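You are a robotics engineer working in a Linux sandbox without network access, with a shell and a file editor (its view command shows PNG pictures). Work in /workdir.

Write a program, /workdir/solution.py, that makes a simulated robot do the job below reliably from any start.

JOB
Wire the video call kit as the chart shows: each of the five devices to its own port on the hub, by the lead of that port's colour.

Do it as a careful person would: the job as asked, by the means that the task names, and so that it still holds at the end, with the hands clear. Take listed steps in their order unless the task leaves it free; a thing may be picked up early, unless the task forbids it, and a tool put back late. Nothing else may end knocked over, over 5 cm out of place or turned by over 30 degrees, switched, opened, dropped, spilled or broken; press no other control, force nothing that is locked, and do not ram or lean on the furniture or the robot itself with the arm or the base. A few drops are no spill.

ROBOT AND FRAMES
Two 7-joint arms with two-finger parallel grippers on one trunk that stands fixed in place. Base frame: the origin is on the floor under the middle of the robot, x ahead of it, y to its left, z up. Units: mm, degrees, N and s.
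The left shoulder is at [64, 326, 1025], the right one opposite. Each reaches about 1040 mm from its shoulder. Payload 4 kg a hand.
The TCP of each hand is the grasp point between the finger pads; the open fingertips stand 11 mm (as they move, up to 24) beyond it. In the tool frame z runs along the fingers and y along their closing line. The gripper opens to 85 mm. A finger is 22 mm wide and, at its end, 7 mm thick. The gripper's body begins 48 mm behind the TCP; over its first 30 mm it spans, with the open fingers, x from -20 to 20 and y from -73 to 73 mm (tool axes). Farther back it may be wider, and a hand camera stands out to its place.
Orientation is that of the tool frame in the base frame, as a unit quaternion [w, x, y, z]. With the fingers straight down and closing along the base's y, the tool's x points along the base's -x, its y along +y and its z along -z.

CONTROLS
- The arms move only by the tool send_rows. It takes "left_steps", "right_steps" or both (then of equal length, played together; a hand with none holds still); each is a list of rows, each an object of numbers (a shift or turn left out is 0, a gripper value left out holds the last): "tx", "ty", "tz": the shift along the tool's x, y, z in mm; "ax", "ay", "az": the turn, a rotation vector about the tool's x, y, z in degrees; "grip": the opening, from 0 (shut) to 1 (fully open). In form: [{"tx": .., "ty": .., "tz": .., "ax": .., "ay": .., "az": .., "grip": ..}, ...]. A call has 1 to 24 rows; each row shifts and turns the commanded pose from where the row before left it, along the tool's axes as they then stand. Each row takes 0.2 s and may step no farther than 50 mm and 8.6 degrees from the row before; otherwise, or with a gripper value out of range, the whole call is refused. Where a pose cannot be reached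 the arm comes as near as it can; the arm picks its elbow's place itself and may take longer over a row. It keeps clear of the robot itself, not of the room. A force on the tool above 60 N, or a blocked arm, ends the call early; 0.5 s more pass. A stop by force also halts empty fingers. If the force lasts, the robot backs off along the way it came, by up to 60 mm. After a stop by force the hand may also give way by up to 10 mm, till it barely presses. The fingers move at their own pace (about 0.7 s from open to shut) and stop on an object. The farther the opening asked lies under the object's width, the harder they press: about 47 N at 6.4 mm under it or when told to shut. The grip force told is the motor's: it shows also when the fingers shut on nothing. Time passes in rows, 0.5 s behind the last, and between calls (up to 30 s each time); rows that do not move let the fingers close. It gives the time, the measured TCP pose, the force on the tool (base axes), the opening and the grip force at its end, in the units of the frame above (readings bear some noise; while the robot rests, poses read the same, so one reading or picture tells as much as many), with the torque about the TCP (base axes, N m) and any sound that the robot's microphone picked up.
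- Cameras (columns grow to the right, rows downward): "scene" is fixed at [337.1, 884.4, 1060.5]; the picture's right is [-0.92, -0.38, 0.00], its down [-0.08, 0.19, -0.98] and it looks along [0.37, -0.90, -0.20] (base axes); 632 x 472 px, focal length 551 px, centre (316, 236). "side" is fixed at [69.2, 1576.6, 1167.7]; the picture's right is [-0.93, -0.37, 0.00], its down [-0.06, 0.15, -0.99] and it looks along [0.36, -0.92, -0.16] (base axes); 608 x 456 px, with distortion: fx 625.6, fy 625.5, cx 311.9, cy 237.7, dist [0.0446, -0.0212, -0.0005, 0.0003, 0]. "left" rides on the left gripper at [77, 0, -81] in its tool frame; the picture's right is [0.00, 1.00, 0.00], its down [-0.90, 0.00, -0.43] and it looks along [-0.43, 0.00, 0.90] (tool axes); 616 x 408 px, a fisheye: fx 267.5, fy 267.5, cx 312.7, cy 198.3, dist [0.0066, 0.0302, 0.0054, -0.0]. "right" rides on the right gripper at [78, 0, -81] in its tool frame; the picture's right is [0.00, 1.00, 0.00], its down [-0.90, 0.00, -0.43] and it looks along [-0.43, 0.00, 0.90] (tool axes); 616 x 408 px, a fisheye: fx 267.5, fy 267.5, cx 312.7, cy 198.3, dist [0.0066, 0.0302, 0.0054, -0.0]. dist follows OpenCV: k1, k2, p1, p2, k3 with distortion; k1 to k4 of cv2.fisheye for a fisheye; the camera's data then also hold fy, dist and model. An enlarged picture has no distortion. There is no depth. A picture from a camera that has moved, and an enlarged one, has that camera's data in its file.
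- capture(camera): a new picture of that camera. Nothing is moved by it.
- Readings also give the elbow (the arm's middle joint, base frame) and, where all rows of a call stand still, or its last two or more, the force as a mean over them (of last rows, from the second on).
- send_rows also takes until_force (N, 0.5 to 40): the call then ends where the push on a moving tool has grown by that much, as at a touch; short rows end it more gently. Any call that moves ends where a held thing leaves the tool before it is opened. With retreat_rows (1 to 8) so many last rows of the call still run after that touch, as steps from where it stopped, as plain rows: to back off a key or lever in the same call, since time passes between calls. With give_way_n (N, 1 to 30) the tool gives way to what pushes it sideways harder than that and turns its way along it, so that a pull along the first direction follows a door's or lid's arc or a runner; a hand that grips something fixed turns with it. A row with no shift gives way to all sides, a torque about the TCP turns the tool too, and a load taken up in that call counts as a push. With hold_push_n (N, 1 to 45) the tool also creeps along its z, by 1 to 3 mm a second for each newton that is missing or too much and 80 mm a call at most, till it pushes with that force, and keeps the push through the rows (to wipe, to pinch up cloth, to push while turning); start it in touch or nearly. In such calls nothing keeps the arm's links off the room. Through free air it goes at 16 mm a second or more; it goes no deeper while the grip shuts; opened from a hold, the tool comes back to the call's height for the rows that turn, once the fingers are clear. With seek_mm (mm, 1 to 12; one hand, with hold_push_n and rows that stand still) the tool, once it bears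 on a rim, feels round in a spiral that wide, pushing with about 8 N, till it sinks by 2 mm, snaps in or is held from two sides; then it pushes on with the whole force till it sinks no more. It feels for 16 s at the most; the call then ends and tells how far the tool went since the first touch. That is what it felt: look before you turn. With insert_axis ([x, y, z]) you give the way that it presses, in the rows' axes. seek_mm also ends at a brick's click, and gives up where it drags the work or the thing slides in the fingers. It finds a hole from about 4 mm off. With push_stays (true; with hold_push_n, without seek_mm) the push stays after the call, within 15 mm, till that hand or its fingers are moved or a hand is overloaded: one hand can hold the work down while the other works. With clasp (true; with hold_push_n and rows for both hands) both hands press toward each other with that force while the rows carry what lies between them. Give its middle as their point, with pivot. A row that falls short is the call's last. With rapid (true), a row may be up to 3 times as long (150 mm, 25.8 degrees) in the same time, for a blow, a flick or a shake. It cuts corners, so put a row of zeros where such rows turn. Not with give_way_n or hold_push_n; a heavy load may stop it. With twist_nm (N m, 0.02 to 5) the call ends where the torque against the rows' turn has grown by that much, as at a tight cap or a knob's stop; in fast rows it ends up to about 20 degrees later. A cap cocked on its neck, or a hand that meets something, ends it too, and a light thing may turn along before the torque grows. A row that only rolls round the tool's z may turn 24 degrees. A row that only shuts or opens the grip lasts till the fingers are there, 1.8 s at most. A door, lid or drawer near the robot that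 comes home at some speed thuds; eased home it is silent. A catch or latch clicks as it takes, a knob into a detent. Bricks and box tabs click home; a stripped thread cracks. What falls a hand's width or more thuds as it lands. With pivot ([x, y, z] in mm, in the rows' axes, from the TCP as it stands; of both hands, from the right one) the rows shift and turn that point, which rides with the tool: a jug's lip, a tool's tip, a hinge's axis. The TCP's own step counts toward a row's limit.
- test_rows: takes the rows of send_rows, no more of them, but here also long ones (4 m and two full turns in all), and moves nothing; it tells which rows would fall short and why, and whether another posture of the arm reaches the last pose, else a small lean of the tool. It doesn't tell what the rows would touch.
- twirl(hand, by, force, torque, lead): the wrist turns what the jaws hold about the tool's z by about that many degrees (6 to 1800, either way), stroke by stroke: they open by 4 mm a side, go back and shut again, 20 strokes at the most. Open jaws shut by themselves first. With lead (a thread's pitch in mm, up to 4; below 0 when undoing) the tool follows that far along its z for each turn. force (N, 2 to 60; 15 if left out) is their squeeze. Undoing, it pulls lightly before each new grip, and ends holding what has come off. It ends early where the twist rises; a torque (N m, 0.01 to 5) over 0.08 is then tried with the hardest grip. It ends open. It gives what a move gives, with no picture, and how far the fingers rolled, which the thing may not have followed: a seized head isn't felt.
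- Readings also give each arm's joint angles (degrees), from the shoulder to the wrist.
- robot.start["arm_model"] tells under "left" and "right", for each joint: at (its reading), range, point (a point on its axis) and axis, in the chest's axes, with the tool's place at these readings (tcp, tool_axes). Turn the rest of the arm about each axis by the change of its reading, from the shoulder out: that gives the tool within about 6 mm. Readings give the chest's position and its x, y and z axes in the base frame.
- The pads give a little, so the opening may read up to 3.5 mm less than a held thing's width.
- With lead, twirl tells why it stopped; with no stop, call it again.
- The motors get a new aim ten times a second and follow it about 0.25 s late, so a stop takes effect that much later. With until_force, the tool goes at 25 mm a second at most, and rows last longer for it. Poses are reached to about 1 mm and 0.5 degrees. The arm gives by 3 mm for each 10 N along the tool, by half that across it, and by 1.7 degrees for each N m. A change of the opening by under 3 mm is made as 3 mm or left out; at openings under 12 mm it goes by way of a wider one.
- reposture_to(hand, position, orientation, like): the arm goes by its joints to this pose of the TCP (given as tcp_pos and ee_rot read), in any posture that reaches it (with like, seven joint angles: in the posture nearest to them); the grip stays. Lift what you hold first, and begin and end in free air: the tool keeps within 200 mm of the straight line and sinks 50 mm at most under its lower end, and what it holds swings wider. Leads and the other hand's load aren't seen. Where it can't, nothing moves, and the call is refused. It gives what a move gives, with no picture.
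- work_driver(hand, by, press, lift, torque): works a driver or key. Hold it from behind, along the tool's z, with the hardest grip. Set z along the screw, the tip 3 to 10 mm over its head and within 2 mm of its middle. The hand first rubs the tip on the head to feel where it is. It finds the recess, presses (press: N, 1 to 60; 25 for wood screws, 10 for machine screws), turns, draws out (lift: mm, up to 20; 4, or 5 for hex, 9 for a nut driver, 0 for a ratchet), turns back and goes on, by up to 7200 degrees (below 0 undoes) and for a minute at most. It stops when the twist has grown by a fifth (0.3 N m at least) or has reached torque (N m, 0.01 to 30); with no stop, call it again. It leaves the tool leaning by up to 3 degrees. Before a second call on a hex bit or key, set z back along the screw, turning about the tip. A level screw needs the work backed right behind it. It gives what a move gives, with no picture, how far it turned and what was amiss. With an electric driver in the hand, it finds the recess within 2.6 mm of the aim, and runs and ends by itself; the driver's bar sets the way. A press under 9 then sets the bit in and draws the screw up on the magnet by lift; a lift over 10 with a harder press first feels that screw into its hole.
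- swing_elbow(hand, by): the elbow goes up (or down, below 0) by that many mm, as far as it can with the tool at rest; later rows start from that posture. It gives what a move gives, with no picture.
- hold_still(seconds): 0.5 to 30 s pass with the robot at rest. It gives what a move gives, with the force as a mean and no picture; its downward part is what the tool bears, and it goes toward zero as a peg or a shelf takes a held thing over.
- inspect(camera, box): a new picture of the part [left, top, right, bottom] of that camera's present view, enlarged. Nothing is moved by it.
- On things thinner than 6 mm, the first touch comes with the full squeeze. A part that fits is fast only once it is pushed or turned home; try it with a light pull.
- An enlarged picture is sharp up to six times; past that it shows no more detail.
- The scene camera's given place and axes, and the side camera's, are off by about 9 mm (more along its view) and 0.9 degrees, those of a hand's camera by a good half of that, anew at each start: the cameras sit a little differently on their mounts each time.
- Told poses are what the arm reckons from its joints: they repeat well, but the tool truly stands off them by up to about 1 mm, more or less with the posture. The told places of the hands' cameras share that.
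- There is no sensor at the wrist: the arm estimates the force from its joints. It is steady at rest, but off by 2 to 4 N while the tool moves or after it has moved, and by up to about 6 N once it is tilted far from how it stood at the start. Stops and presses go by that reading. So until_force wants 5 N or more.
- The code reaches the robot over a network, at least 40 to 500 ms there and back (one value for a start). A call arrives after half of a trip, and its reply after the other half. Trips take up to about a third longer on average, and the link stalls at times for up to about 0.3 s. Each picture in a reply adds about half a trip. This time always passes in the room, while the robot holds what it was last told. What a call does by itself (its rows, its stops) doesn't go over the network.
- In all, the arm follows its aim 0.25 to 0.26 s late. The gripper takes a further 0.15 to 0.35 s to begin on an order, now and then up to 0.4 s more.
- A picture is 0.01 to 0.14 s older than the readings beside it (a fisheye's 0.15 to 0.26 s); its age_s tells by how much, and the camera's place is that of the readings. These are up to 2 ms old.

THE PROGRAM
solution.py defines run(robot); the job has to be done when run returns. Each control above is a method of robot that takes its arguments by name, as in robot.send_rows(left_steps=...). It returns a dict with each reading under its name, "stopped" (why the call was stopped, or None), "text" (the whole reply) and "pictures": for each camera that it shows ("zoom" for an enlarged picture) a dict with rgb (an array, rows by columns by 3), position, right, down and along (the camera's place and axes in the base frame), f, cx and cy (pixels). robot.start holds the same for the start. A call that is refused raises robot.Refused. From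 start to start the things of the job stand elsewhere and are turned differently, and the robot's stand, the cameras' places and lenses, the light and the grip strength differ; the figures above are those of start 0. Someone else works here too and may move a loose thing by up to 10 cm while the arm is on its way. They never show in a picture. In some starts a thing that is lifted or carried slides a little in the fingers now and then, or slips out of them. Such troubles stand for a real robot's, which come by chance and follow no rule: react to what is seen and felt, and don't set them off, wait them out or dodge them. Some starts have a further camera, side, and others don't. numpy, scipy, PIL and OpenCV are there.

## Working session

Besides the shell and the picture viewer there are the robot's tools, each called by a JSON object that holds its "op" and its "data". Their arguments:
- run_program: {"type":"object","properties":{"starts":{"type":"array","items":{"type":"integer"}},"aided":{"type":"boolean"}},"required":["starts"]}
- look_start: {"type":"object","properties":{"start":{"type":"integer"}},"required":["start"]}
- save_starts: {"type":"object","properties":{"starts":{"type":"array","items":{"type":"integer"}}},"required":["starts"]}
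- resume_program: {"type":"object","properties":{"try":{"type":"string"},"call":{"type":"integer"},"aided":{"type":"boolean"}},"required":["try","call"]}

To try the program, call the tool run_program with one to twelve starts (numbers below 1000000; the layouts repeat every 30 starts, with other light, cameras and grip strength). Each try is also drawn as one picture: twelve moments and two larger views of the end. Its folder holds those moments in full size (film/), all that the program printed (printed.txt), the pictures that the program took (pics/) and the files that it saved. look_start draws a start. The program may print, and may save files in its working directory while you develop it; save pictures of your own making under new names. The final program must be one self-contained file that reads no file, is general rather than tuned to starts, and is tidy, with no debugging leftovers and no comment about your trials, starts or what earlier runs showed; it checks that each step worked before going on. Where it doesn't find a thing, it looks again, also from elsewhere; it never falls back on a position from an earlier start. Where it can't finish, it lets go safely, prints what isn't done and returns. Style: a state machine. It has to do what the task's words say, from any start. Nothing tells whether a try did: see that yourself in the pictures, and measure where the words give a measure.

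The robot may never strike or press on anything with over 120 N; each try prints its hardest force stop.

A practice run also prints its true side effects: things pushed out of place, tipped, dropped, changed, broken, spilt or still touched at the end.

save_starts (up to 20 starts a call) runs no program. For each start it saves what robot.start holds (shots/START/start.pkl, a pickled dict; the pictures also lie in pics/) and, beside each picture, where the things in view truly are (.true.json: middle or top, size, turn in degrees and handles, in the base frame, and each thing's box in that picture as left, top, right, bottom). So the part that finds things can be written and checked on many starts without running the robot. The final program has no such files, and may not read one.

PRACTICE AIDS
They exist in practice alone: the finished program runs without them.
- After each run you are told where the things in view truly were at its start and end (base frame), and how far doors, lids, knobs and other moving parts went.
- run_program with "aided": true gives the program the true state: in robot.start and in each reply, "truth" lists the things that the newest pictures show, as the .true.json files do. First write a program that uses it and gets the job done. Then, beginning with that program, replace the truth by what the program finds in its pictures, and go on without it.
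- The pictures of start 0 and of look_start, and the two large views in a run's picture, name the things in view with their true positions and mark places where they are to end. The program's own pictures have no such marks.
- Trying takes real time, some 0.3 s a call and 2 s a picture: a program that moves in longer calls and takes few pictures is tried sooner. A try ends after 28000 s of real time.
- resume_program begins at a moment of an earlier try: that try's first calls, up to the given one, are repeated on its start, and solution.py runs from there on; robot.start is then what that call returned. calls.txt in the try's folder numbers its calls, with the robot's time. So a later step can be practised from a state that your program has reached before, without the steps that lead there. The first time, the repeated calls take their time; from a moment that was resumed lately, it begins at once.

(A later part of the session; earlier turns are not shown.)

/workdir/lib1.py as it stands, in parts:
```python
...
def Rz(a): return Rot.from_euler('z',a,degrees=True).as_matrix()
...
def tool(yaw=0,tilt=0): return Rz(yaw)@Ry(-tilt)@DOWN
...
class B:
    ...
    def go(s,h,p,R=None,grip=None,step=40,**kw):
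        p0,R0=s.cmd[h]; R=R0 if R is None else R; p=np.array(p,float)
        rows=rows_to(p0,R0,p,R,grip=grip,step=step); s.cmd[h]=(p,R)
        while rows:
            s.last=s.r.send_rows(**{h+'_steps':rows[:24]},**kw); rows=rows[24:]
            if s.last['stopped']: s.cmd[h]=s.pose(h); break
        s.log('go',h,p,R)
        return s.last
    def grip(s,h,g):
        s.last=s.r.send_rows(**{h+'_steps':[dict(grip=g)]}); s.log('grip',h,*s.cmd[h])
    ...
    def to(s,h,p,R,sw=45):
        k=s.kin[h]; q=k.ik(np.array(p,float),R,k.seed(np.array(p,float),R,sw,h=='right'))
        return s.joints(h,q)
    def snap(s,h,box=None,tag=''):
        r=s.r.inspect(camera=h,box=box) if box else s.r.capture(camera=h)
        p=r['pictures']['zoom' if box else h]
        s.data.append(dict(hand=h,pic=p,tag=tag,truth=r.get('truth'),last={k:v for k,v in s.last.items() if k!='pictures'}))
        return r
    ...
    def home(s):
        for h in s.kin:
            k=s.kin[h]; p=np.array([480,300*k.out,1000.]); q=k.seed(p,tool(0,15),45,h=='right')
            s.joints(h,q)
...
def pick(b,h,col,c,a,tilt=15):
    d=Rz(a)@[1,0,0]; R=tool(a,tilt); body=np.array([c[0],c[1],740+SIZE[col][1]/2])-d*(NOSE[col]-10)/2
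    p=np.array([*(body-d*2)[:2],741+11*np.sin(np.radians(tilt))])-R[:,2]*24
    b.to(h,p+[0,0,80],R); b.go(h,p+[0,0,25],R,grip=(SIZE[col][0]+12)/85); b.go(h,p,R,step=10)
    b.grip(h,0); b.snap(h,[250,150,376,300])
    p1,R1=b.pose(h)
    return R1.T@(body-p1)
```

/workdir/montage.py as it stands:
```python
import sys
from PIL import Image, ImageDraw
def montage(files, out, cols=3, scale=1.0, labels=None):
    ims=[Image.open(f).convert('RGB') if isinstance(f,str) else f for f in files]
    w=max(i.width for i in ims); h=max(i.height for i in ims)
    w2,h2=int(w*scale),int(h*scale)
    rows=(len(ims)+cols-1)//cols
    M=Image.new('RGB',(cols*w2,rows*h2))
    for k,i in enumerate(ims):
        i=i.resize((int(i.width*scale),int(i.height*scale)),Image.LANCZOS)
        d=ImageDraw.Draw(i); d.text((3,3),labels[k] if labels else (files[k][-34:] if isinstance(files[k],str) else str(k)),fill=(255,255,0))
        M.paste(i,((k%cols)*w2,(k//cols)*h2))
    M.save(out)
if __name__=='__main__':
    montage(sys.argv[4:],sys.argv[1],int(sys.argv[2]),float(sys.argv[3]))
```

```bash
cd /workdir; d=runs/009_start0; grep -E '^RES|^PUSH' $d/log.txt | sed 's/\.0\b//g' | cut -c1-170; tail -3 $d/log.txt | cut -c1-250; python3 montage.py tmp/m1.png 3 0.8 $(ls $d/pics/*zoom.png | tail -6)
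```

```text
RES green 0 0 0 0 [ 9.  -0.3  0.3] [-1, -1.2, 0] [([676, 109, 782], -90, 90)] [([687, 109, 782], -90, 90)] True
RES green 1 0 0 0 [10.2 -0.8  0.5] [1.3, -0.6, 2.3] [([675, 111, 781], -90, 90)] [([688, 110, 782], -91, 90)] True
RES green -1 0 0 0 [9.2 0.4 0.1] [-2.6, 1, 2.5] [([675, 110, 780], -90, 90)] [([687, 109, 782], -90, 90)] True
RES green 0 1 0 0 [ 9.9  0.1 -0.4] [0.4, -1.5, 1.3] [([676, 110, 782], -90, 90)] [([688, 110, 782], -90, 90)] True
RES green 0 -1 0 0 [ 9.3 -0.1  1. ] [-3.3, -0.7, 2.1] [([676, 110, 780], -90, 90)] [([687, 110, 782], -90, 90)] True
RES green 2 0 0 0 [ 0.5 -0.2 -2.1] [-3.4, 0.3, 2.6] [([676, 112, 780], -90, 91)] [([679, 112, 780], -90, 90)] True
RES green -2 0 0 0 [9.4 1.9 0.1] [-2.6, 2, -2] [([676, 109, 782], -90, 90)] [([687, 109, 782], -90, 90)] True
RES green 0 2 0 0 [ 9.6 -0.2 -0.8] [-1.4, 1.8, 0.9] [([676, 108, 784], -90, 90)] [([687, 110, 783], -90, 88)] True
RES green 0 -2 0 0 [ 9.3 -0.4  2.6] [-2.8, 0.6, 1] [([676, 108, 780], -90, 89)] [([687, 109, 782], -90, 90)] True
RES green 3 0 0 0 [ 0.6 -1.  -2. ] [-1.7, 1.1, 2.7] [([676, 112, 780], -90, 90)] [([679, 112, 780], -90, 90)] True
RES green 0 3 0 0 [ 9.1 -0.1 -1.8] [-2, -0.3, -1.9] [([676, 110, 785], -90, 89)] [([687, 110, 783], -90, 88)] True
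RES green 0 -3 0 0 [ 1.9 -0.1  2.5] [-1.5, 0.5, 0.8] [([676, 110, 780], -90, 89)] [([680, 110, 781], -90, 91)] True
RES green 0 0 5 0 [ 4.9 -0.3 -0.3] [-1.5, 0.1, -1.3] [([677, 110, 779], -90, 97)] [([683, 109, 779], -90, 97)] True
RES green 0 0 -5 0 [ 6.9 -0.3 -0.7] [-2.5, 0.5, 1.5] [([676, 110, 784], -90, 87)] [([685, 110, 784], -90, 86)] True
RES green 0 0 0 5 [ 8.   0.4 -0.6] [-3.3, 1.2, 1.7] [([677, 108, 782], -85, 92)] [([686, 108, 781], -85, 92)] True
RES green 0 0 10 0 [ 2.6  0.2 -0.3] [-2.4, 1.8, 0.9] [([677, 110, 777], -90, 101)] [([681, 110, 777], -90, 101)] True
PUSH green 0 [ 9.2 -0.3  0.5] [-9.5, 0.1, -0.3] [([687, 110, 782], -90, 90)] []
PUSH green 4 [12.9 -0.   0.5] [-9.7, 0.5, 0.2] [([691, 110, 782], -90, 90)] []
PUSH green 8 [13.7 -0.4  0.6] [-15.9, 1.4, 2] [([691, 110, 782], -90, 89)] []
PUSH green 12 [13.8 -0.5  0.7] [-25.7, 4.5, 4.9] [([691, 110, 782], -90, 89)] []
PUSH green 16 [14.  -0.5  0.6] [-31.7, 5.5, 6.7] [([691, 110, 782], -90, 89)] []
PUSH green 20 [14.3 -0.6  0.2] [-39.3, 7.6, 8.4] [([692, 110, 782], -90, 90)] []
PUSH end [([692, 110, 782], -90, 90)]
RES red 0 0 0 0 [ 9.9 -0.3  0.4] [-1.6, 0.3, -0.4] [([675, 22, 782], -90, 90)] [([687, 22, 782], -90, 90)] True
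RES red 1 0 0 0 [ 9.5 -0.7  0. ] [-0.6, -0.3, -0.9] [([675, 22, 781], -90, 90)] [([687, 22, 782], -90, 90)] True
RES red -1 0 0 0 [9.8 1.1 0.2] [-1.7, 1, 2] [([675, 21, 781], -90, 91)] [([687, 22, 782], -90, 90)] True
RES red 0 1 0 0 [ 9.5  0.2 -1.1] [-2.6, 2.5, 1.2] [([675, 21, 782], -90, 91)] [([687, 22, 782], -90, 91)] True
RES red 0 -1 0 0 [ 9.5 -0.   0.8] [-0.4, -1.8, 1.3] [([675, 21, 781], -90, 91)] [([687, 22, 782], -90, 91)] True
RES red 2 0 0 0 [ 9.5 -1.7 -0.1] [-2.1, -2.6, 0.5] [([675, 23, 781], -90, 91)] [([686, 22, 782], -90, 91)] True
RES red -2 0 0 0 [ 9.5  2.1 -0.1] [0.7, 3.4, -2.5] [([675, 21, 782], -90, 91)] [([687, 22, 782], -90, 91)] True
RES red 0 2 0 0 [10.  -0.  -2.2] [-0.8, -0.9, -1] [([675, 20, 783], -90, 91)] [([687, 22, 782], -90, 91)] True
RES red 0 -2 0 0 [ 1.3 -2.1  1.9] [-2.9, 1.6, 0.2] [([675, 20, 781], -90, 84)] [([678, 20, 781], -90, 83)] True
RES red 3 0 0 0 [ 1.1  0.4 -0.4] [-2.2, 0.5, 2.3] [([675, 26, 781], -90, 84)] [([678, 25, 781], -90, 84)] True
RES red 0 3 0 0 [ 7.7 -0.  -0.8] [2.1, -2.1, -1.6] [([675, 23, 785], -90, 84)] [([685, 22, 784], -90, 86)] True
RES red 0 -3 0 0 [1.1 0.3 1.2] [-2, -0.1, -0.8] [([673, 23, 779], -90, 84)] [([678, 22, 779], -89, 84)] True
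RES red 0 0 5 0 [ 0.9 -0.2  0.2] [-3.6, -0.1, -0.1] [([675, 22, 779], -90, 89)] [([678, 22, 779], -89, 89)] True
RES red 0 0 -5 0 [1.7 1.1 0. ] [-3, 0.3, -1.2] [([675, 23, 784], -89, 79)] [([678, 22, 784], -89, 79)] True
RES red 0 0 0 5 [ 1.2 -0.4 -0.3] [-2.5, -0.6, -1.1] [([676, 19, 781], -84, 84)] [([678, 19, 781], -84, 84)] True
RES red 0 0 10 0 [ 0.6 -0.6 -0.1] [-0.5, 0.8, 1.7] [([676, 22, 777], -90, 95)] [([678, 21, 777], -90, 95)] True
PUSH red 0 [1.6 0.5 1.1] [-25.5, 5.9, 9.4] [([678, 23, 782], -89, 84)] []
PUSH red 4 [ 2.4 -0.4 -2.4] [-28.8, 6, 8] [([678, 22, 779], -89, 89)] []
PUSH red 8 [ 3.2 -0.2 -3.7] [-34.5, 7.1, 6.8] [([678, 22, 778], -90, 91)] []
PUSH red 12 [ 4.6 -0.1 -5.2] [-37.3, 7.9, 5.8] [([678, 22, 777], -91, 94)] []
PUSH red 16 [ 8.3 -0.3 -8.8] [-37.4, 8.2, 0.7] [([679, 22, 773], -92, 102)] []
PUSH red 20 [ 15.5  -0.3 -17.5] [-24.8, 5.8, -5.7] [] []
PUSH end []
RES blue 0 0 0 0 [ 4.6 -0.5  0.5] [0.3, 1.3, 2.4] [([678, 153, 781], -90, 90)] [([684, 153, 782], -90, 90)] True
RES blue 1 0 0 0 [ 0.7 -0.2  0.4] [-2.1, 1.2, 2.1] [([677, 155, 781], -90, 90)] [([680, 155, 782], -90, 90)] True
RES blue -1 0 0 0 [ 2.   0.2 -0.1] [-1.2, 0, 1.9] [([677, 153, 781], -90, 90)] [([682, 153, 782], -90, 91)] True
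RES blue 0 1 0 0 [ 4.8 -0.6 -0.8] [1.1, -0.3, 0.2] [([678, 154, 782], -90, 91)] [([684, 154, 782], -90, 90)] True
RES blue 0 -1 0 0 [ 4.1 -0.1  0.8] [1.4, -0.9, 1.9] [([678, 154, 780], -90, 91)] [([684, 154, 781], -90, 91)] True
RES blue 2 0 0 0 [ 1.   0.1 -1.6] [-1.6, 2.7, -0.2] [([677, 156, 780], -90, 91)] [([681, 156, 780], -90, 91)] True
RES blue -2 0 0 0 [2.9 1.1 0. ] [-2.6, 1.4, 0.8] [([678, 152, 781], -90, 91)] [([683, 153, 782], -90, 91)] True
RES blue 0 2 0 0 [ 0.9 -1.5 -1.7] [-2.2, 1.5, -0.7] [([679, 153, 784], -90, 91)] [([681, 153, 782], -90, 90)] True
RES blue 0 -2 0 0 [ 3.2 -0.2  2.3] [-2.3, 1.1, 2.9] [([678, 155, 781], -90, 90)] [([683, 154, 782], -90, 90)] True
RES blue 3 0 0 0 [ 1.   0.1 -1.6] [-1.1, 1.2, 2.2] [([678, 158, 780], -90, 90)] [([681, 157, 780], -90, 90)] True
RES blue 0 3 0 0 [0.7 0.7 0.1] [-2, 1.4, 0.8] [([678, 155, 785], -90, 90)] [([681, 155, 785], -90, 90)] True
RES blue 0 -3 0 0 [ 0.5 -0.5  2.2] [-2.7, 0.2, -0.8] [([678, 154, 779], -90, 90)] [([680, 154, 781], -90, 93)] True
RES blue 0 0 5 0 [ 3.5 -0.4 -1. ] [-2.7, 1.8, 1.2] [([678, 154, 778], -90, 98)] [([683, 154, 779], -90, 98)] True
RES blue 0 0 -5 0 [ 4.7 -0.1 -0.9] [0.3, -0.9, -1] [([678, 155, 783], -90, 88)] [([684, 154, 783], -90, 87)] True
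RES blue 0 0 0 5 [ 1.4  0.6 -1. ] [0.3, -0.7, -3.4] [([677, 153, 782], -85, 93)] [([681, 152, 781], -85, 93)] True
RES blue 0 0 10 0 [ 1.2  0.2 -0.3] [-2.4, 1.4, -2.4] [([678, 154, 778], -90, 103)] [([681, 154, 777], -90, 102)] True
PUSH blue 0 [ 4.5 -0.3 -0.1] [-9.7, 2.1, 1.6] [([684, 154, 782], -90, 91)] []
PUSH blue 4 [ 5.7 -0.8  0.1] [-15.6, 3.7, 4] [([685, 154, 782], -90, 91)] []
PUSH blue 8 [10.3 -0.6  0. ] [-15.5, 2.3, 4.6] [([690, 154, 782], -90, 91)] []
PUSH blue 12 [10.6 -0.7  0.3] [-25.3, 4.3, 7.1] [([690, 154, 782], -90, 90)] []
PUSH blue 16 [10.6 -0.7  0.3] [-32.2, 5.4, 8.9] [([690, 154, 782], -90, 90)] []
PUSH blue 20 [10.8 -0.8  0.4] [-39.9, 6.1, 11.2] [([690, 154, 782], -90, 90)] []
PUSH end [([690, 154, 782], -90, 90)]
go right [ 600.2  -13.7 1087. ] err [-0.5 -0.5  0.2] 0.22 F [0.0, 0.1, -1.4] M [0.0, 0.0, 0.04] w 20.8 t 425.0 J [   6   48  -60   42 -148  -92   40]  
go right [ 600.2  -13.7 1167. ] err [-1.   0.1 -0.2] 0.19 F [-1.2, -0.4, 0.0] M [-0.01, -0.25, 0.05] w 20.8 t 426.5 J [  18   50  -57   14 -144 -112   47]  
go right [ 600.2  -13.7 1247. ] err [ -0.7  -0.2 -69.7] 0.26 F [0.4, -0.4, -1.0] M [0.04, -0.05, -0.02] w 20.8 t 428.1 J [  23   52  -59    4 -137 -117   50]  
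```

View /workdir/tmp/m1.png

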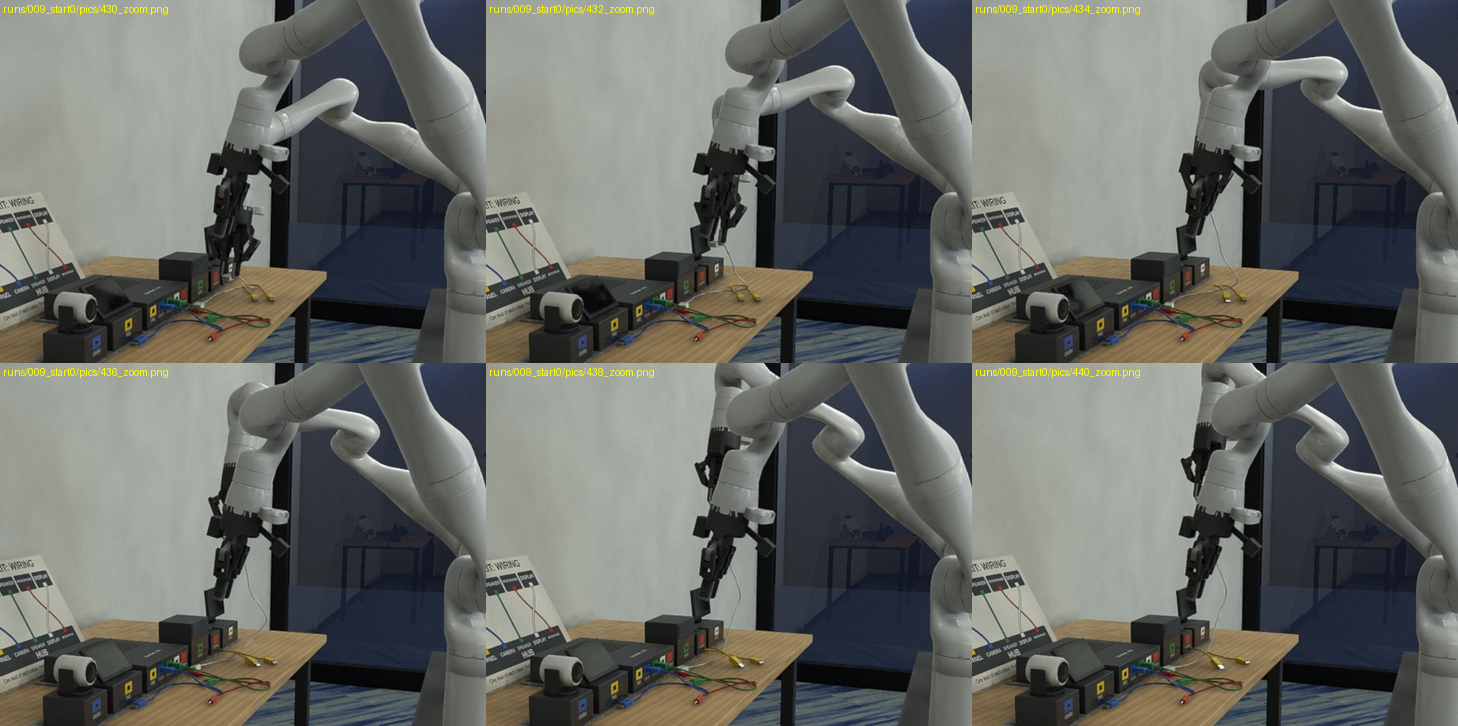

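```bash
cd /workdir; cat lib1.py > solution.py; cat >> solution.py <<'E'
import builtins
LOG=open('log.txt','w')
def print(*a): builtins.print(*a,file=LOG,flush=True)
def run(robot):
    b=B(robot); b.home()
    def tr(col):
        out={}
        for c in ('scene','left','right'):
            for t in robot.capture(camera=c)['truth']:
                if t['name']==col+' plug': out[tuple(t['centre'])]=(t['centre'],t.get('yaw'),t['tilt'],t['foot_top_z'])
        print('TR',list(out.values())); return list(out.values())
    h='right'; col='yellow'
    b.to('left',[400,500,1150],tool(0,15))
    box=[250,0,632,400]
    off=pick(b,h,col,[545,-103],91); p,R0=b.cmd[h]
    for z in (80,160,240,320,380):
        b.go(h,p+[0,0,z],R0,step=20); b.snap('scene',box)
    tr(col)
    b.go(h,[520,-300,1140],tool(60,15),step=15); b.snap('scene',box); tr(col)
    b.go(h,[520,-300,1020],tool(60,15),step=15); b.snap('scene',box); tr(col)
    b.go(h,[520,-250,900],tool(60,15),step=15); b.snap('scene',box); tr(col)
    b.go(h,[560,-220,800],tool(60,15),step=15); b.snap('scene',box); tr(col)
    b.go(h,[560,-220,768],tool(60,15),step=10); b.grip(h,0.35); b.go(h,[560,-220,900]); b.snap('scene',box); T=tr(col)
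    for k in range(3):
        t=max(T,key=lambda t:t[0][1]); a=t[1]+90
        off=pick(b,h,col,t[0],a,0); p,R0=b.cmd[h]; tip=p+R0[:,2]*18
        R=Rot.from_rotvec(Rz(a)@[-60,0,0],degrees=True).as_matrix()@R0
        b.go(h,p+[0,0,30],step=10); b.go(h,tip+[0,0,30]-R[:,2]*18,R); b.go(h,tip+[0,0,0]-R[:,2]*18,R,step=4,until_force=6); b.snap('scene',box); tr(col)
        b.grip(h,0.3); b.go(h,b.cmd[h][0]-R[:,2]*40+[0,0,3],step=8); b.go(h,b.cmd[h][0]+[0,0,100],R0); b.snap('scene',box); T=tr(col)
E
```

```text
(no output)
```

{"op": "run_program", "data": {"starts": [1], "aided": true}}

```text
start 1: the program ran to its end; ended at 145 s after 105 calls; force stops 0; side effects: none; picture: runs/010_start1/film.png
truly, at the start (base frame, mm): blue lead middle [643.0, 320.0, 742.0]; blue plug middle [617.0, 455.0, 745.0], turned 2.0 degrees; blue plug middle [661.0, 456.0, 745.0], turned 2.0 degrees; yellow lead middle [569.0, -207.0, 743.0]; yellow plug middle [545.0, -103.0, 747.0], turned 1.0 degrees; yellow plug middle [589.0, -102.0, 747.0], turned 1.0 degrees; green lead middle [495.0, 92.0, 742.0]; green plug middle [530.0, 207.0, 747.0], turned -28.0 degrees; green plug middle [570.0, 187.0, 747.0], turned -28.0 degrees; red lead middle [533.0, 248.0, 743.0]; red plug middle [531.0, 373.0, 746.0], turned -10.0 degrees; red plug middle [574.0, 365.0, 746.0], turned -10.0 degrees; white lead middle [660.0, -156.0, 742.0]; white plug middle [616.0, -12.0, 746.0], turned 26.0 degrees; white plug middle [656.0, 7.0, 746.0], turned 26.0 degrees
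truly, at the end (base frame, mm): blue lead middle [643.0, 320.0, 742.0]; blue plug middle [617.0, 455.0, 745.0], turned 2.0 degrees; blue plug middle [661.0, 456.0, 745.0], turned 2.0 degrees; yellow lead middle [466.0, -291.0, 738.0]; yellow plug middle [573.0, -257.0, 749.0], turned -91.0 degrees; yellow plug middle [552.0, -376.0, 747.0], turned -120.0 degrees; green lead middle [495.0, 92.0, 742.0]; green plug middle [530.0, 207.0, 747.0], turned -28.0 degrees; green plug middle [570.0, 187.0, 747.0], turned -28.0 degrees; red lead middle [533.0, 248.0, 743.0]; red plug middle [531.0, 373.0, 746.0], turned -10.0 degrees; red plug middle [574.0, 365.0, 746.0], turned -10.0 degrees; white lead middle [660.0, -156.0, 742.0]; white plug middle [616.0, -12.0, 746.0], turned 26.0 degrees; white plug middle [656.0, 7.0, 746.0], turned 26.0 degrees
```

```bash
cd /workdir; d=runs/010_start1; grep -E '^TR|^grip|stopp|REF' $d/log.txt | sed 's/\.0\b//g' | cut -c1-150;  python3 montage.py tmp/m1.png 5 0.62 $(ls $d/pics/*zoom.png | sed '1d;12d;15d;18d')
```

```text
grip right [ 545.2 -112.7  767. ] err [ 0.2 -0.5 -0.3] 0.37 F [1.5, 2, 1] M [-0.35, 0.23, 0.02] w 16 t 32.7 J [ -14   62  -54   93 -134  -45   39]  
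TR [([545, -103, 1127], 1, 90, [1120, 1134]), ([541, -198, 807], -171, 2, [781, 834]), ([545, -191, 807], -169, 0, [780, 833]), ([548, -187, 806], -16
TR [([525, -291, 1120], -30, 90, [1113, 1127]), ([506, -324, 797], 164, 10, [769, 824]), ([503, -334, 796], 163, 8, [769, 824]), ([501, -340, 796], 16
TR [([525, -291, 1000], -30, 90, [993, 1007]), ([490, -360, 764], -164, 39, [737, 791])]
TR [([524, -241, 880], -30, 90, [873, 887]), ([523, -370, 748], -93, 90, [740, 756]), ([529, -374, 748], -95, 90, [740, 756]), ([534, -378, 748], -58,
TR [([565, -211, 780], -30, 90, [773, 787]), ([552, -376, 747], -121, 88, [740, 755])]
grip right [ 560. -220.  768.] err [ 0.  -0.1 -0.3] 0.17 F [0.7, 1, 0.8] M [-0.26, 0.02, 0.11] w 29.7 t 69 J [ -23   54  -46  102 -133  -33   15]  
TR [([565, -212, 749], -64, 80, [738, 761]), ([552, -376, 747], -121, 89, [740, 755])]
grip right [ 561.9 -213.5  765. ] err [-0.2  0.2  0.2] 0.21 F [0.3, 0.5, 0] M [-0.16, 0.08, 0.01] w 16 t 80.7 J [ -15   60  -52   91 -126  -57  -28]  
go right [ 555.  -199.5  756. ] err [0.2 0.1 9.7] 0.29 F [-0.5, 2.1, 1.8] M [-0.19, -0.03, 0.1] w 16 t 87.8 J [  31   69  -23   86 -105  -87  -69] sto
TR [([564, -211, 758], -65, 85, [745, 770]), ([552, -376, 747], -121, 90, [740, 754])]
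grip right [ 555.2 -199.4  765.7] err [ 0.7 -1.3  1.9] 0.28 F [-0.8, 0.8, 3.3] M [-0.38, -0.06, 0.06] w 25.5 t 91.5 J [  31   69  -23   86 -105  -87  
TR [([570, -230, 749], -76, 79, [738, 761]), ([552, -376, 747], -121, 89, [740, 754])]
grip right [ 566.6 -230.8  765. ] err [-0.2  0.4  0.2] 0.11 F [1.1, 1.9, 0.3] M [-0.42, 0.15, 0.04] w 16 t 104.7 J [ -17   60  -52   90 -126  -57  -38
go right [ 562.8 -215.7  756. ] err [0.3 0.4 9.7] 0.29 F [-0.6, 2.4, 1.1] M [-0.3, -0.05, 0.16] w 16 t 111.5 J [  29   72  -23   74 -111  -93  -65] st
TR [([570, -228, 758], -76, 84, [745, 771]), ([552, -376, 747], -120, 90, [740, 754])]
grip right [ 563.1 -215.3  765.7] err [ 0.5 -1.6  2.1] 0.3 F [-1.3, 0.5, 3.9] M [-0.25, -0.12, 0.12] w 25.5 t 115.1 J [  28   72  -23   74 -111  -93  
TR [([573, -243, 749], -85, 79, [738, 761]), ([552, -376, 747], -120, 89, [740, 754])]
grip right [ 569.5 -243.3  765. ] err [-0.2  0.6  0.7] 0.32 F [0.6, 1.7, 1.6] M [-0.39, 0, 0.14] w 16 t 127.9 J [ -18   60  -51   90 -127  -57  -45]  
go right [ 568.2 -227.8  756. ] err [ 0.4 -1.   9.8] 0.14 F [0.4, 1.1, 0.6] M [-0.36, 0.07, 0.11] w 16 t 134.8 J [  26   75  -24   66 -114  -98  -64] 
TR [([573, -242, 758], -85, 85, [745, 770]), ([552, -376, 747], -120, 90, [740, 754])]
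grip right [ 568.6 -228.8  765.8] err [ 0.1 -0.7  1.9] 0.28 F [-2.7, -1.4, 4.8] M [-0.26, -0.08, 0.3] w 25.5 t 138.6 J [  26   75  -24   66 -114  -99 
TR [([573, -257, 749], -91, 79, [738, 761]), ([552, -376, 747], -120, 89, [740, 754])]
```

View /workdir/tmp/m1.png

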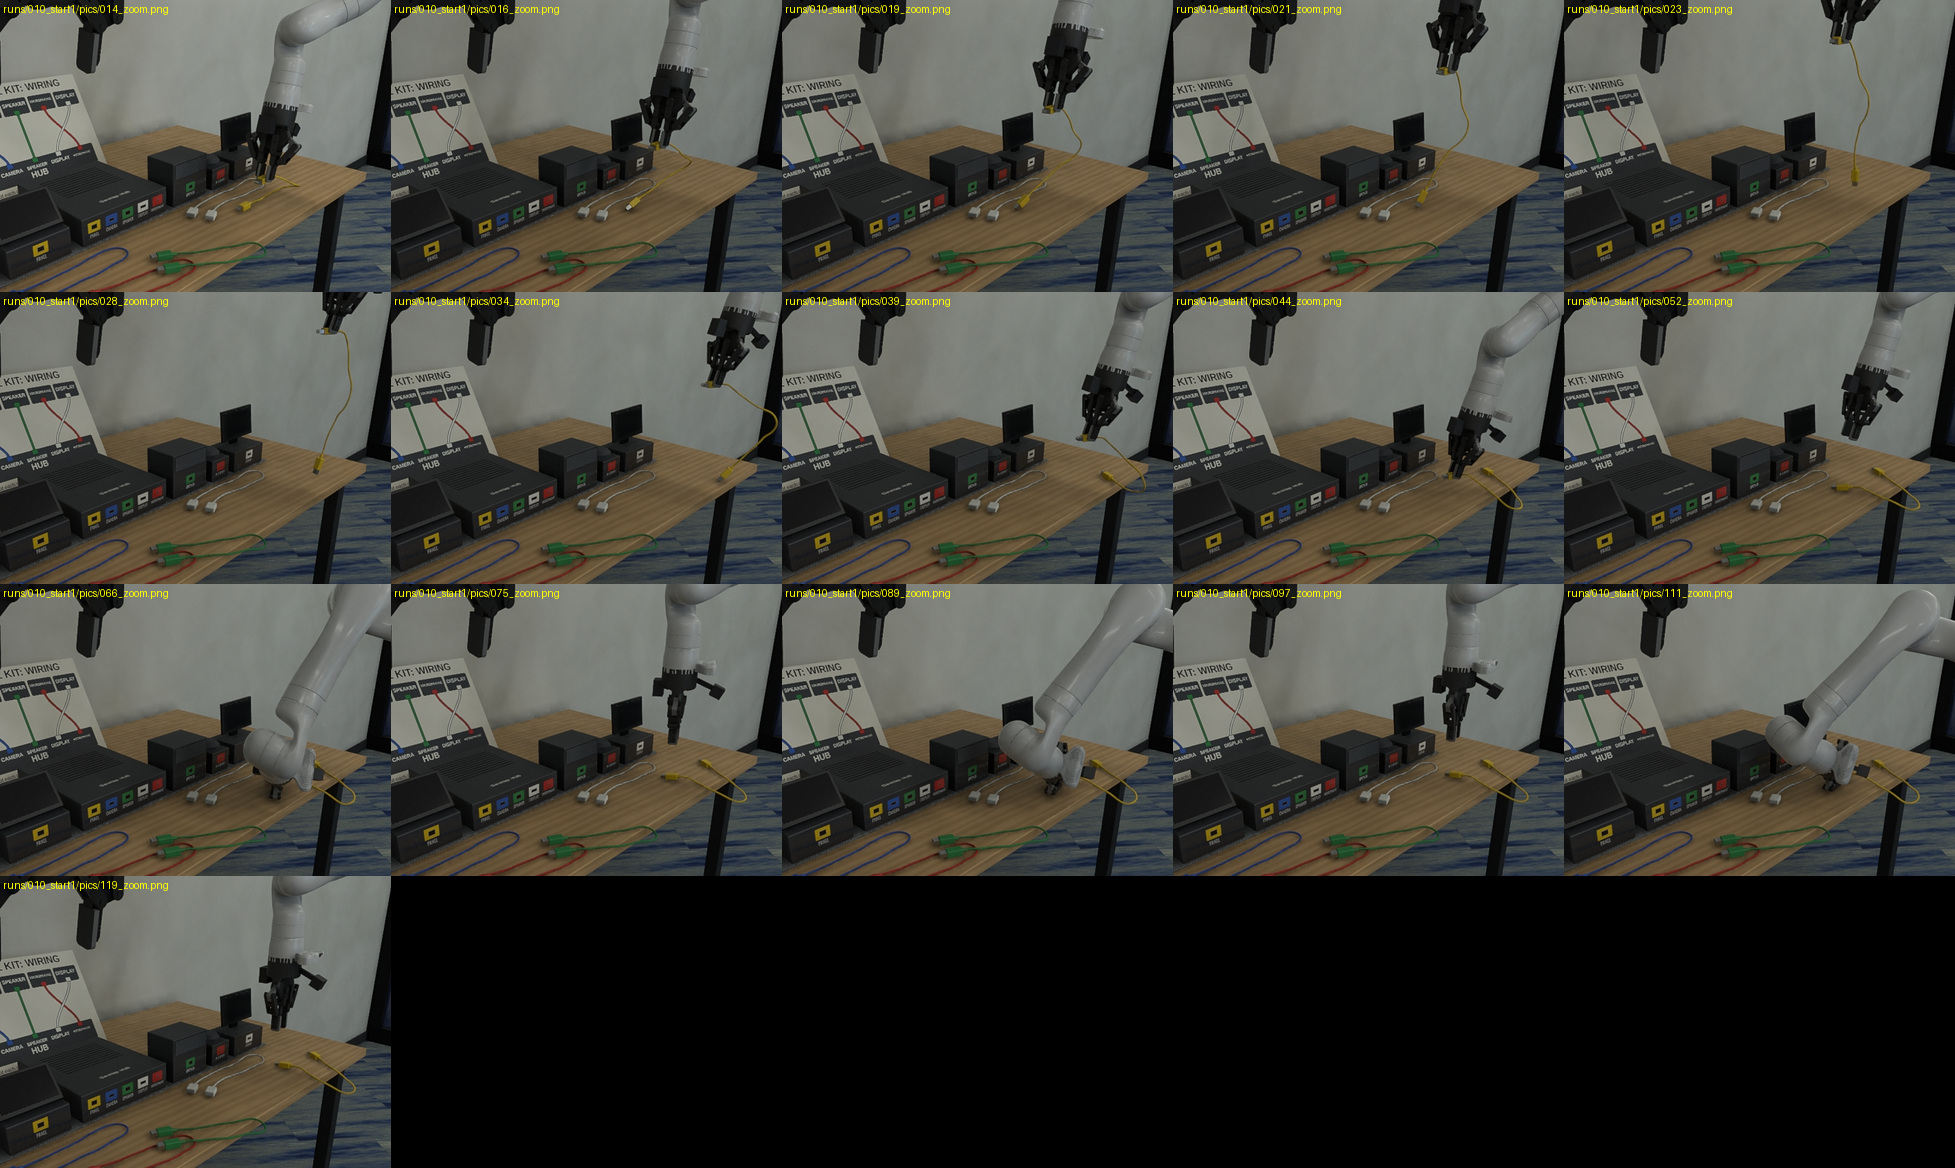

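```bash
cd /workdir && ls && cat lib1.py && ls runs
```

```text
ba0.py
geo0.py
kin0.py
kin1.py
lastlog.sh
lib0.py
lib1.py
meas0.py
montage.py
pics
ports0.py
runs
shots
solution.py
start0
tmp
import numpy as np, time, pickle
from scipy.spatial.transform import Rotation as Rot
def q2R(q): return Rot.from_quat([q[1],q[2],q[3],q[0]]).as_matrix()
def R2q(R):
    x,y,z,w=Rot.from_matrix(R).as_quat(); return [w,x,y,z]
DOWN=np.diag([-1.,1,-1])
def Rz(a): return Rot.from_euler('z',a,degrees=True).as_matrix()
def Ry(a): return Rot.from_euler('y',a,degrees=True).as_matrix()
def Rx(a): return Rot.from_euler('x',a,degrees=True).as_matrix()
def tool(yaw=0,tilt=0): return Rz(yaw)@Ry(-tilt)@DOWN
def rows_to(p0,R0,p1,R1,step=40,turn=8,grip=None,n=None):
    rv=Rot.from_matrix(R0.T@R1).as_rotvec(degrees=True)
    n=n or max(1,int(np.ceil(max(np.linalg.norm(p1-p0)/step,np.linalg.norm(rv)/turn))))
    rows=[];R=R0
    for i in range(n):
        d=R.T@(p1-p0)/n
        r=dict(tx=d[0],ty=d[1],tz=d[2],ax=rv[0]/n,ay=rv[1]/n,az=rv[2]/n)
        r={k:float(v) for k,v in r.items()}
        if grip is not None: r['grip']=grip
        rows.append(r); R=R@Rot.from_rotvec(rv/n,degrees=True).as_matrix()
    return rows
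import numpy as np, pickle

def rot(a,t):
    K=np.array([[0,-a[2],a[1]],[a[2],0,-a[0]],[-a[1],a[0],0]]); return np.eye(3)+np.sin(t)*K+(1-np.cos(t))*K@K
class Kin:
    def __init__(s,start,h):
        m=start['arm_model'][h]; s.at=np.array(m['at']); s.lim=np.array(m['range']); C=np.array(start['chest axes']).T; c=np.array(start['chest position'])
        s.pt=np.array(m['point'])@C.T+c; s.ax=np.array(m['axis'])@C.T; s.ax/=np.linalg.norm(s.ax,axis=1,keepdims=True)
        s.tcp=C@m['tcp']+c; s.R=C@np.array(m['tool_axes']).T
    def fk(s,q):
        R=np.eye(3); t=np.zeros(3); P=[];A=[]
        for i in range(7):
            P.append(R@s.pt[i]+t); A.append(R@s.ax[i])
            r=rot(s.ax[i],np.radians(q[i]-s.at[i])); t=t+R@(s.pt[i]-r@s.pt[i]); R=R@r
        return R@s.tcp+t,R@s.R,np.array(P),np.array(A)
    def ik(s,p,R,q,n=60):
        q=np.array(q,float)
        for _ in range(n):
            t,T,P,A=s.fk(q); e=np.r_[(p-t)/300,Rot.from_matrix(R@T.T).as_rotvec()]
            if np.abs(e).max()<3e-4: return q
            J=np.r_[np.cross(A,t-P).T/300,A.T]
            d=J.T@np.linalg.solve(J@J.T+1e-3*np.eye(6),e); q+=np.degrees(d*min(1,0.4/np.abs(d).max()))
        return None
    def manifold(s,p,R,q):
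        q=s.ik(p,R,q); out=[]
        if q is None: return out
        prev=None
        for k in range(150):
            t,T,P,A=s.fk(q); J=np.r_[np.cross(A,t-P).T/300,A.T]; n=np.linalg.svd(J)[2][-1]
            if prev is not None and n@prev<0: n=-n
            prev=n; out.append(((q+180)%360-180,P[3])); q=s.ik(p,R,q+n*10)
            if q is None: break
        return out

class Kin2(Kin):
    def __init__(s,start,h):
        super().__init__(start,h)
        t,T,P,A=s.fk(np.zeros(7)); s.S=np.array([P[0,0],P[0,1],P[1,2]]); s.L1=P[3,2]-P[1,2]; s.L2=P[5,2]-P[3,2]; s.L3=t[2]-P[5,2]
        s.sg=np.sign(A[[0,2,4,6],2]); s.T0=T; s.out=np.sign(s.S[1])
    def seed(s,p,R,sw,flip):
        W=p-s.L3*R[:,2]; d=W-s.S; D=np.linalg.norm(d); n=d/D
        if D>s.L1+s.L2-1: return None
        a=(s.L1**2-s.L2**2+D*D)/(2*D); r=np.sqrt(s.L1**2-a*a)
        up=np.array([0,0,1.])-n[2]*n; up/=np.linalg.norm(up); side=np.cross(up,n)*s.out
        E=a*n+r*(np.cos(np.radians(sw))*up+np.sin(np.radians(sw))*side)
        a1=np.degrees(np.arctan2(E[1],E[0])); a2=np.degrees(np.arccos(E[2]/s.L1)); M=Rz(a1)@Ry(a2)
        f=M.T@(d-E); a3=np.degrees(np.arctan2(f[1],f[0])); a4=np.degrees(np.arccos(f[2]/s.L2)); M=M@Rz(a3)@Ry(a4)
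        N=M.T@R@s.T0.T; a6=np.degrees(np.arccos(np.clip(N[2,2],-1,1))); a5=np.degrees(np.arctan2(N[1,2],N[0,2])); a7=np.degrees(np.arctan2(N[2,1],-N[2,0]))
        if flip: a5+=180;a6=-a6;a7+=180
        q=np.array([a1*s.sg[0],a2,a3*s.sg[1],a4,a5*s.sg[2],a6,a7*s.sg[3]])
        return (q+180)%360-180

np.set_printoptions(precision=1,suppress=True,linewidth=200)
class B:
    def __init__(s,robot):
        s.r=robot; s.last=robot.start; s.data=[]
        if 'arm_model' in robot.start: st=robot.start
        else: st=pickle.load(open('/workdir/shots/0/start.pkl','rb'))
        s.kin={h:Kin2(st,h) for h in('left','right')}
        s.cmd={h:s.pose(h) for h in s.kin}
    def pose(s,h): return np.array(s.last[h+'_tcp_pos'],float),q2R(s.last[h+'_ee_rot'])
    def q(s,h): return np.array(s.last[h+'_joint angles'])
    def log(s,tag,h,p,R):
        p1,R1=s.pose(h)
        print(tag,h,p,'err',p1-p,round(np.degrees(Rot.from_matrix(R1.T@R).magnitude()),2),'F',s.last[h+'_ft_force'],'M',s.last[h+'_moment'],'w',s.last[h+'_grip_width'],'t',s.last['time'],'J',s.q(h).round().astype(int),s.last['stopped'] or '',s.last.get('sound',''))
    def go(s,h,p,R=None,grip=None,step=40,**kw):
        p0,R0=s.cmd[h]; R=R0 if R is None else R; p=np.array(p,float)
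        rows=rows_to(p0,R0,p,R,grip=grip,step=step); s.cmd[h]=(p,R)
        while rows:
            s.last=s.r.send_rows(**{h+'_steps':rows[:24]},**kw); rows=rows[24:]
            if s.last['stopped']: s.cmd[h]=s.pose(h); break
        s.log('go',h,p,R)
        return s.last
    def grip(s,h,g):
        s.last=s.r.send_rows(**{h+'_steps':[dict(grip=g)]}); s.log('grip',h,*s.cmd[h])
    def joints(s,h,q):
        p,R,_,_=s.kin[h].fk(q)
        try:
            s.last=s.r.reposture_to(hand=h,position=p.tolist(),orientation=R2q(R),like=list(map(float,q))); s.cmd[h]=(p,R)
            s.log('rep %s'%np.round(q),h,p,R); return True
        except s.r.Refused as e:
            print('REFUSED',q,e); return False
    def to(s,h,p,R,sw=45):
        k=s.kin[h]; q=k.ik(np.array(p,float),R,k.seed(np.array(p,float),R,sw,h=='right'))
        return s.joints(h,q)
    def snap(s,h,box=None,tag=''):
        r=s.r.inspect(camera=h,box=box) if box else s.r.capture(camera=h)
        p=r['pictures']['zoom' if box else h]
        s.data.append(dict(hand=h,pic=p,tag=tag,truth=r.get('truth'),last={k:v for k,v in s.last.items() if k!='pictures'}))
        return r
    def save(s): pickle.dump(s.data,open('data.pkl','wb'))
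    def truth(s,col):
        out={}
        for c in ('scene','side'):
            for t in s.r.capture(camera=c)['truth']:
                if t['name']==col+' plug': out[tuple(t['centre'])]=t
        for t in out.values(): print('   ',t['centre'],t.get('yaw'),t.get('tilt'),t['foot_top_z'])
        return list(out.values())
    def home(s):
        for h in s.kin:
            k=s.kin[h]; p=np.array([480,300*k.out,1000.]); q=k.seed(p,tool(0,15),45,h=='right')
            s.joints(h,q)
NOSE=dict(red=14,blue=9,white=9,yellow=13,green=13)
SIZE=dict(red=(12,12),blue=(17,11),white=(21,12),yellow=(16,14),green=(16,14))
HUB=dict(red=-88,white=-44,green=0,blue=44,yellow=88); DEV=dict(white=-444,red=-318,green=-200,yellow=208,blue=340)
def pick(b,h,col,c,a,tilt=15):
    d=Rz(a)@[1,0,0]; R=tool(a,tilt); body=np.array([c[0],c[1],740+SIZE[col][1]/2])-d*(NOSE[col]-10)/2
    p=np.array([*(body-d*2)[:2],741+11*np.sin(np.radians(tilt))])-R[:,2]*24
    b.to(h,p+[0,0,80],R); b.go(h,p+[0,0,25],R,grip=(SIZE[col][0]+12)/85); b.go(h,p,R,step=10)
    b.grip(h,0); b.snap(h,[250,150,376,300])
    p1,R1=b.pose(h)
    return R1.T@(body-p1)
003_start0
004_start0
005_start0
006_start0
006_start6
007_start0
008_start0
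009_start0
010_start1
```

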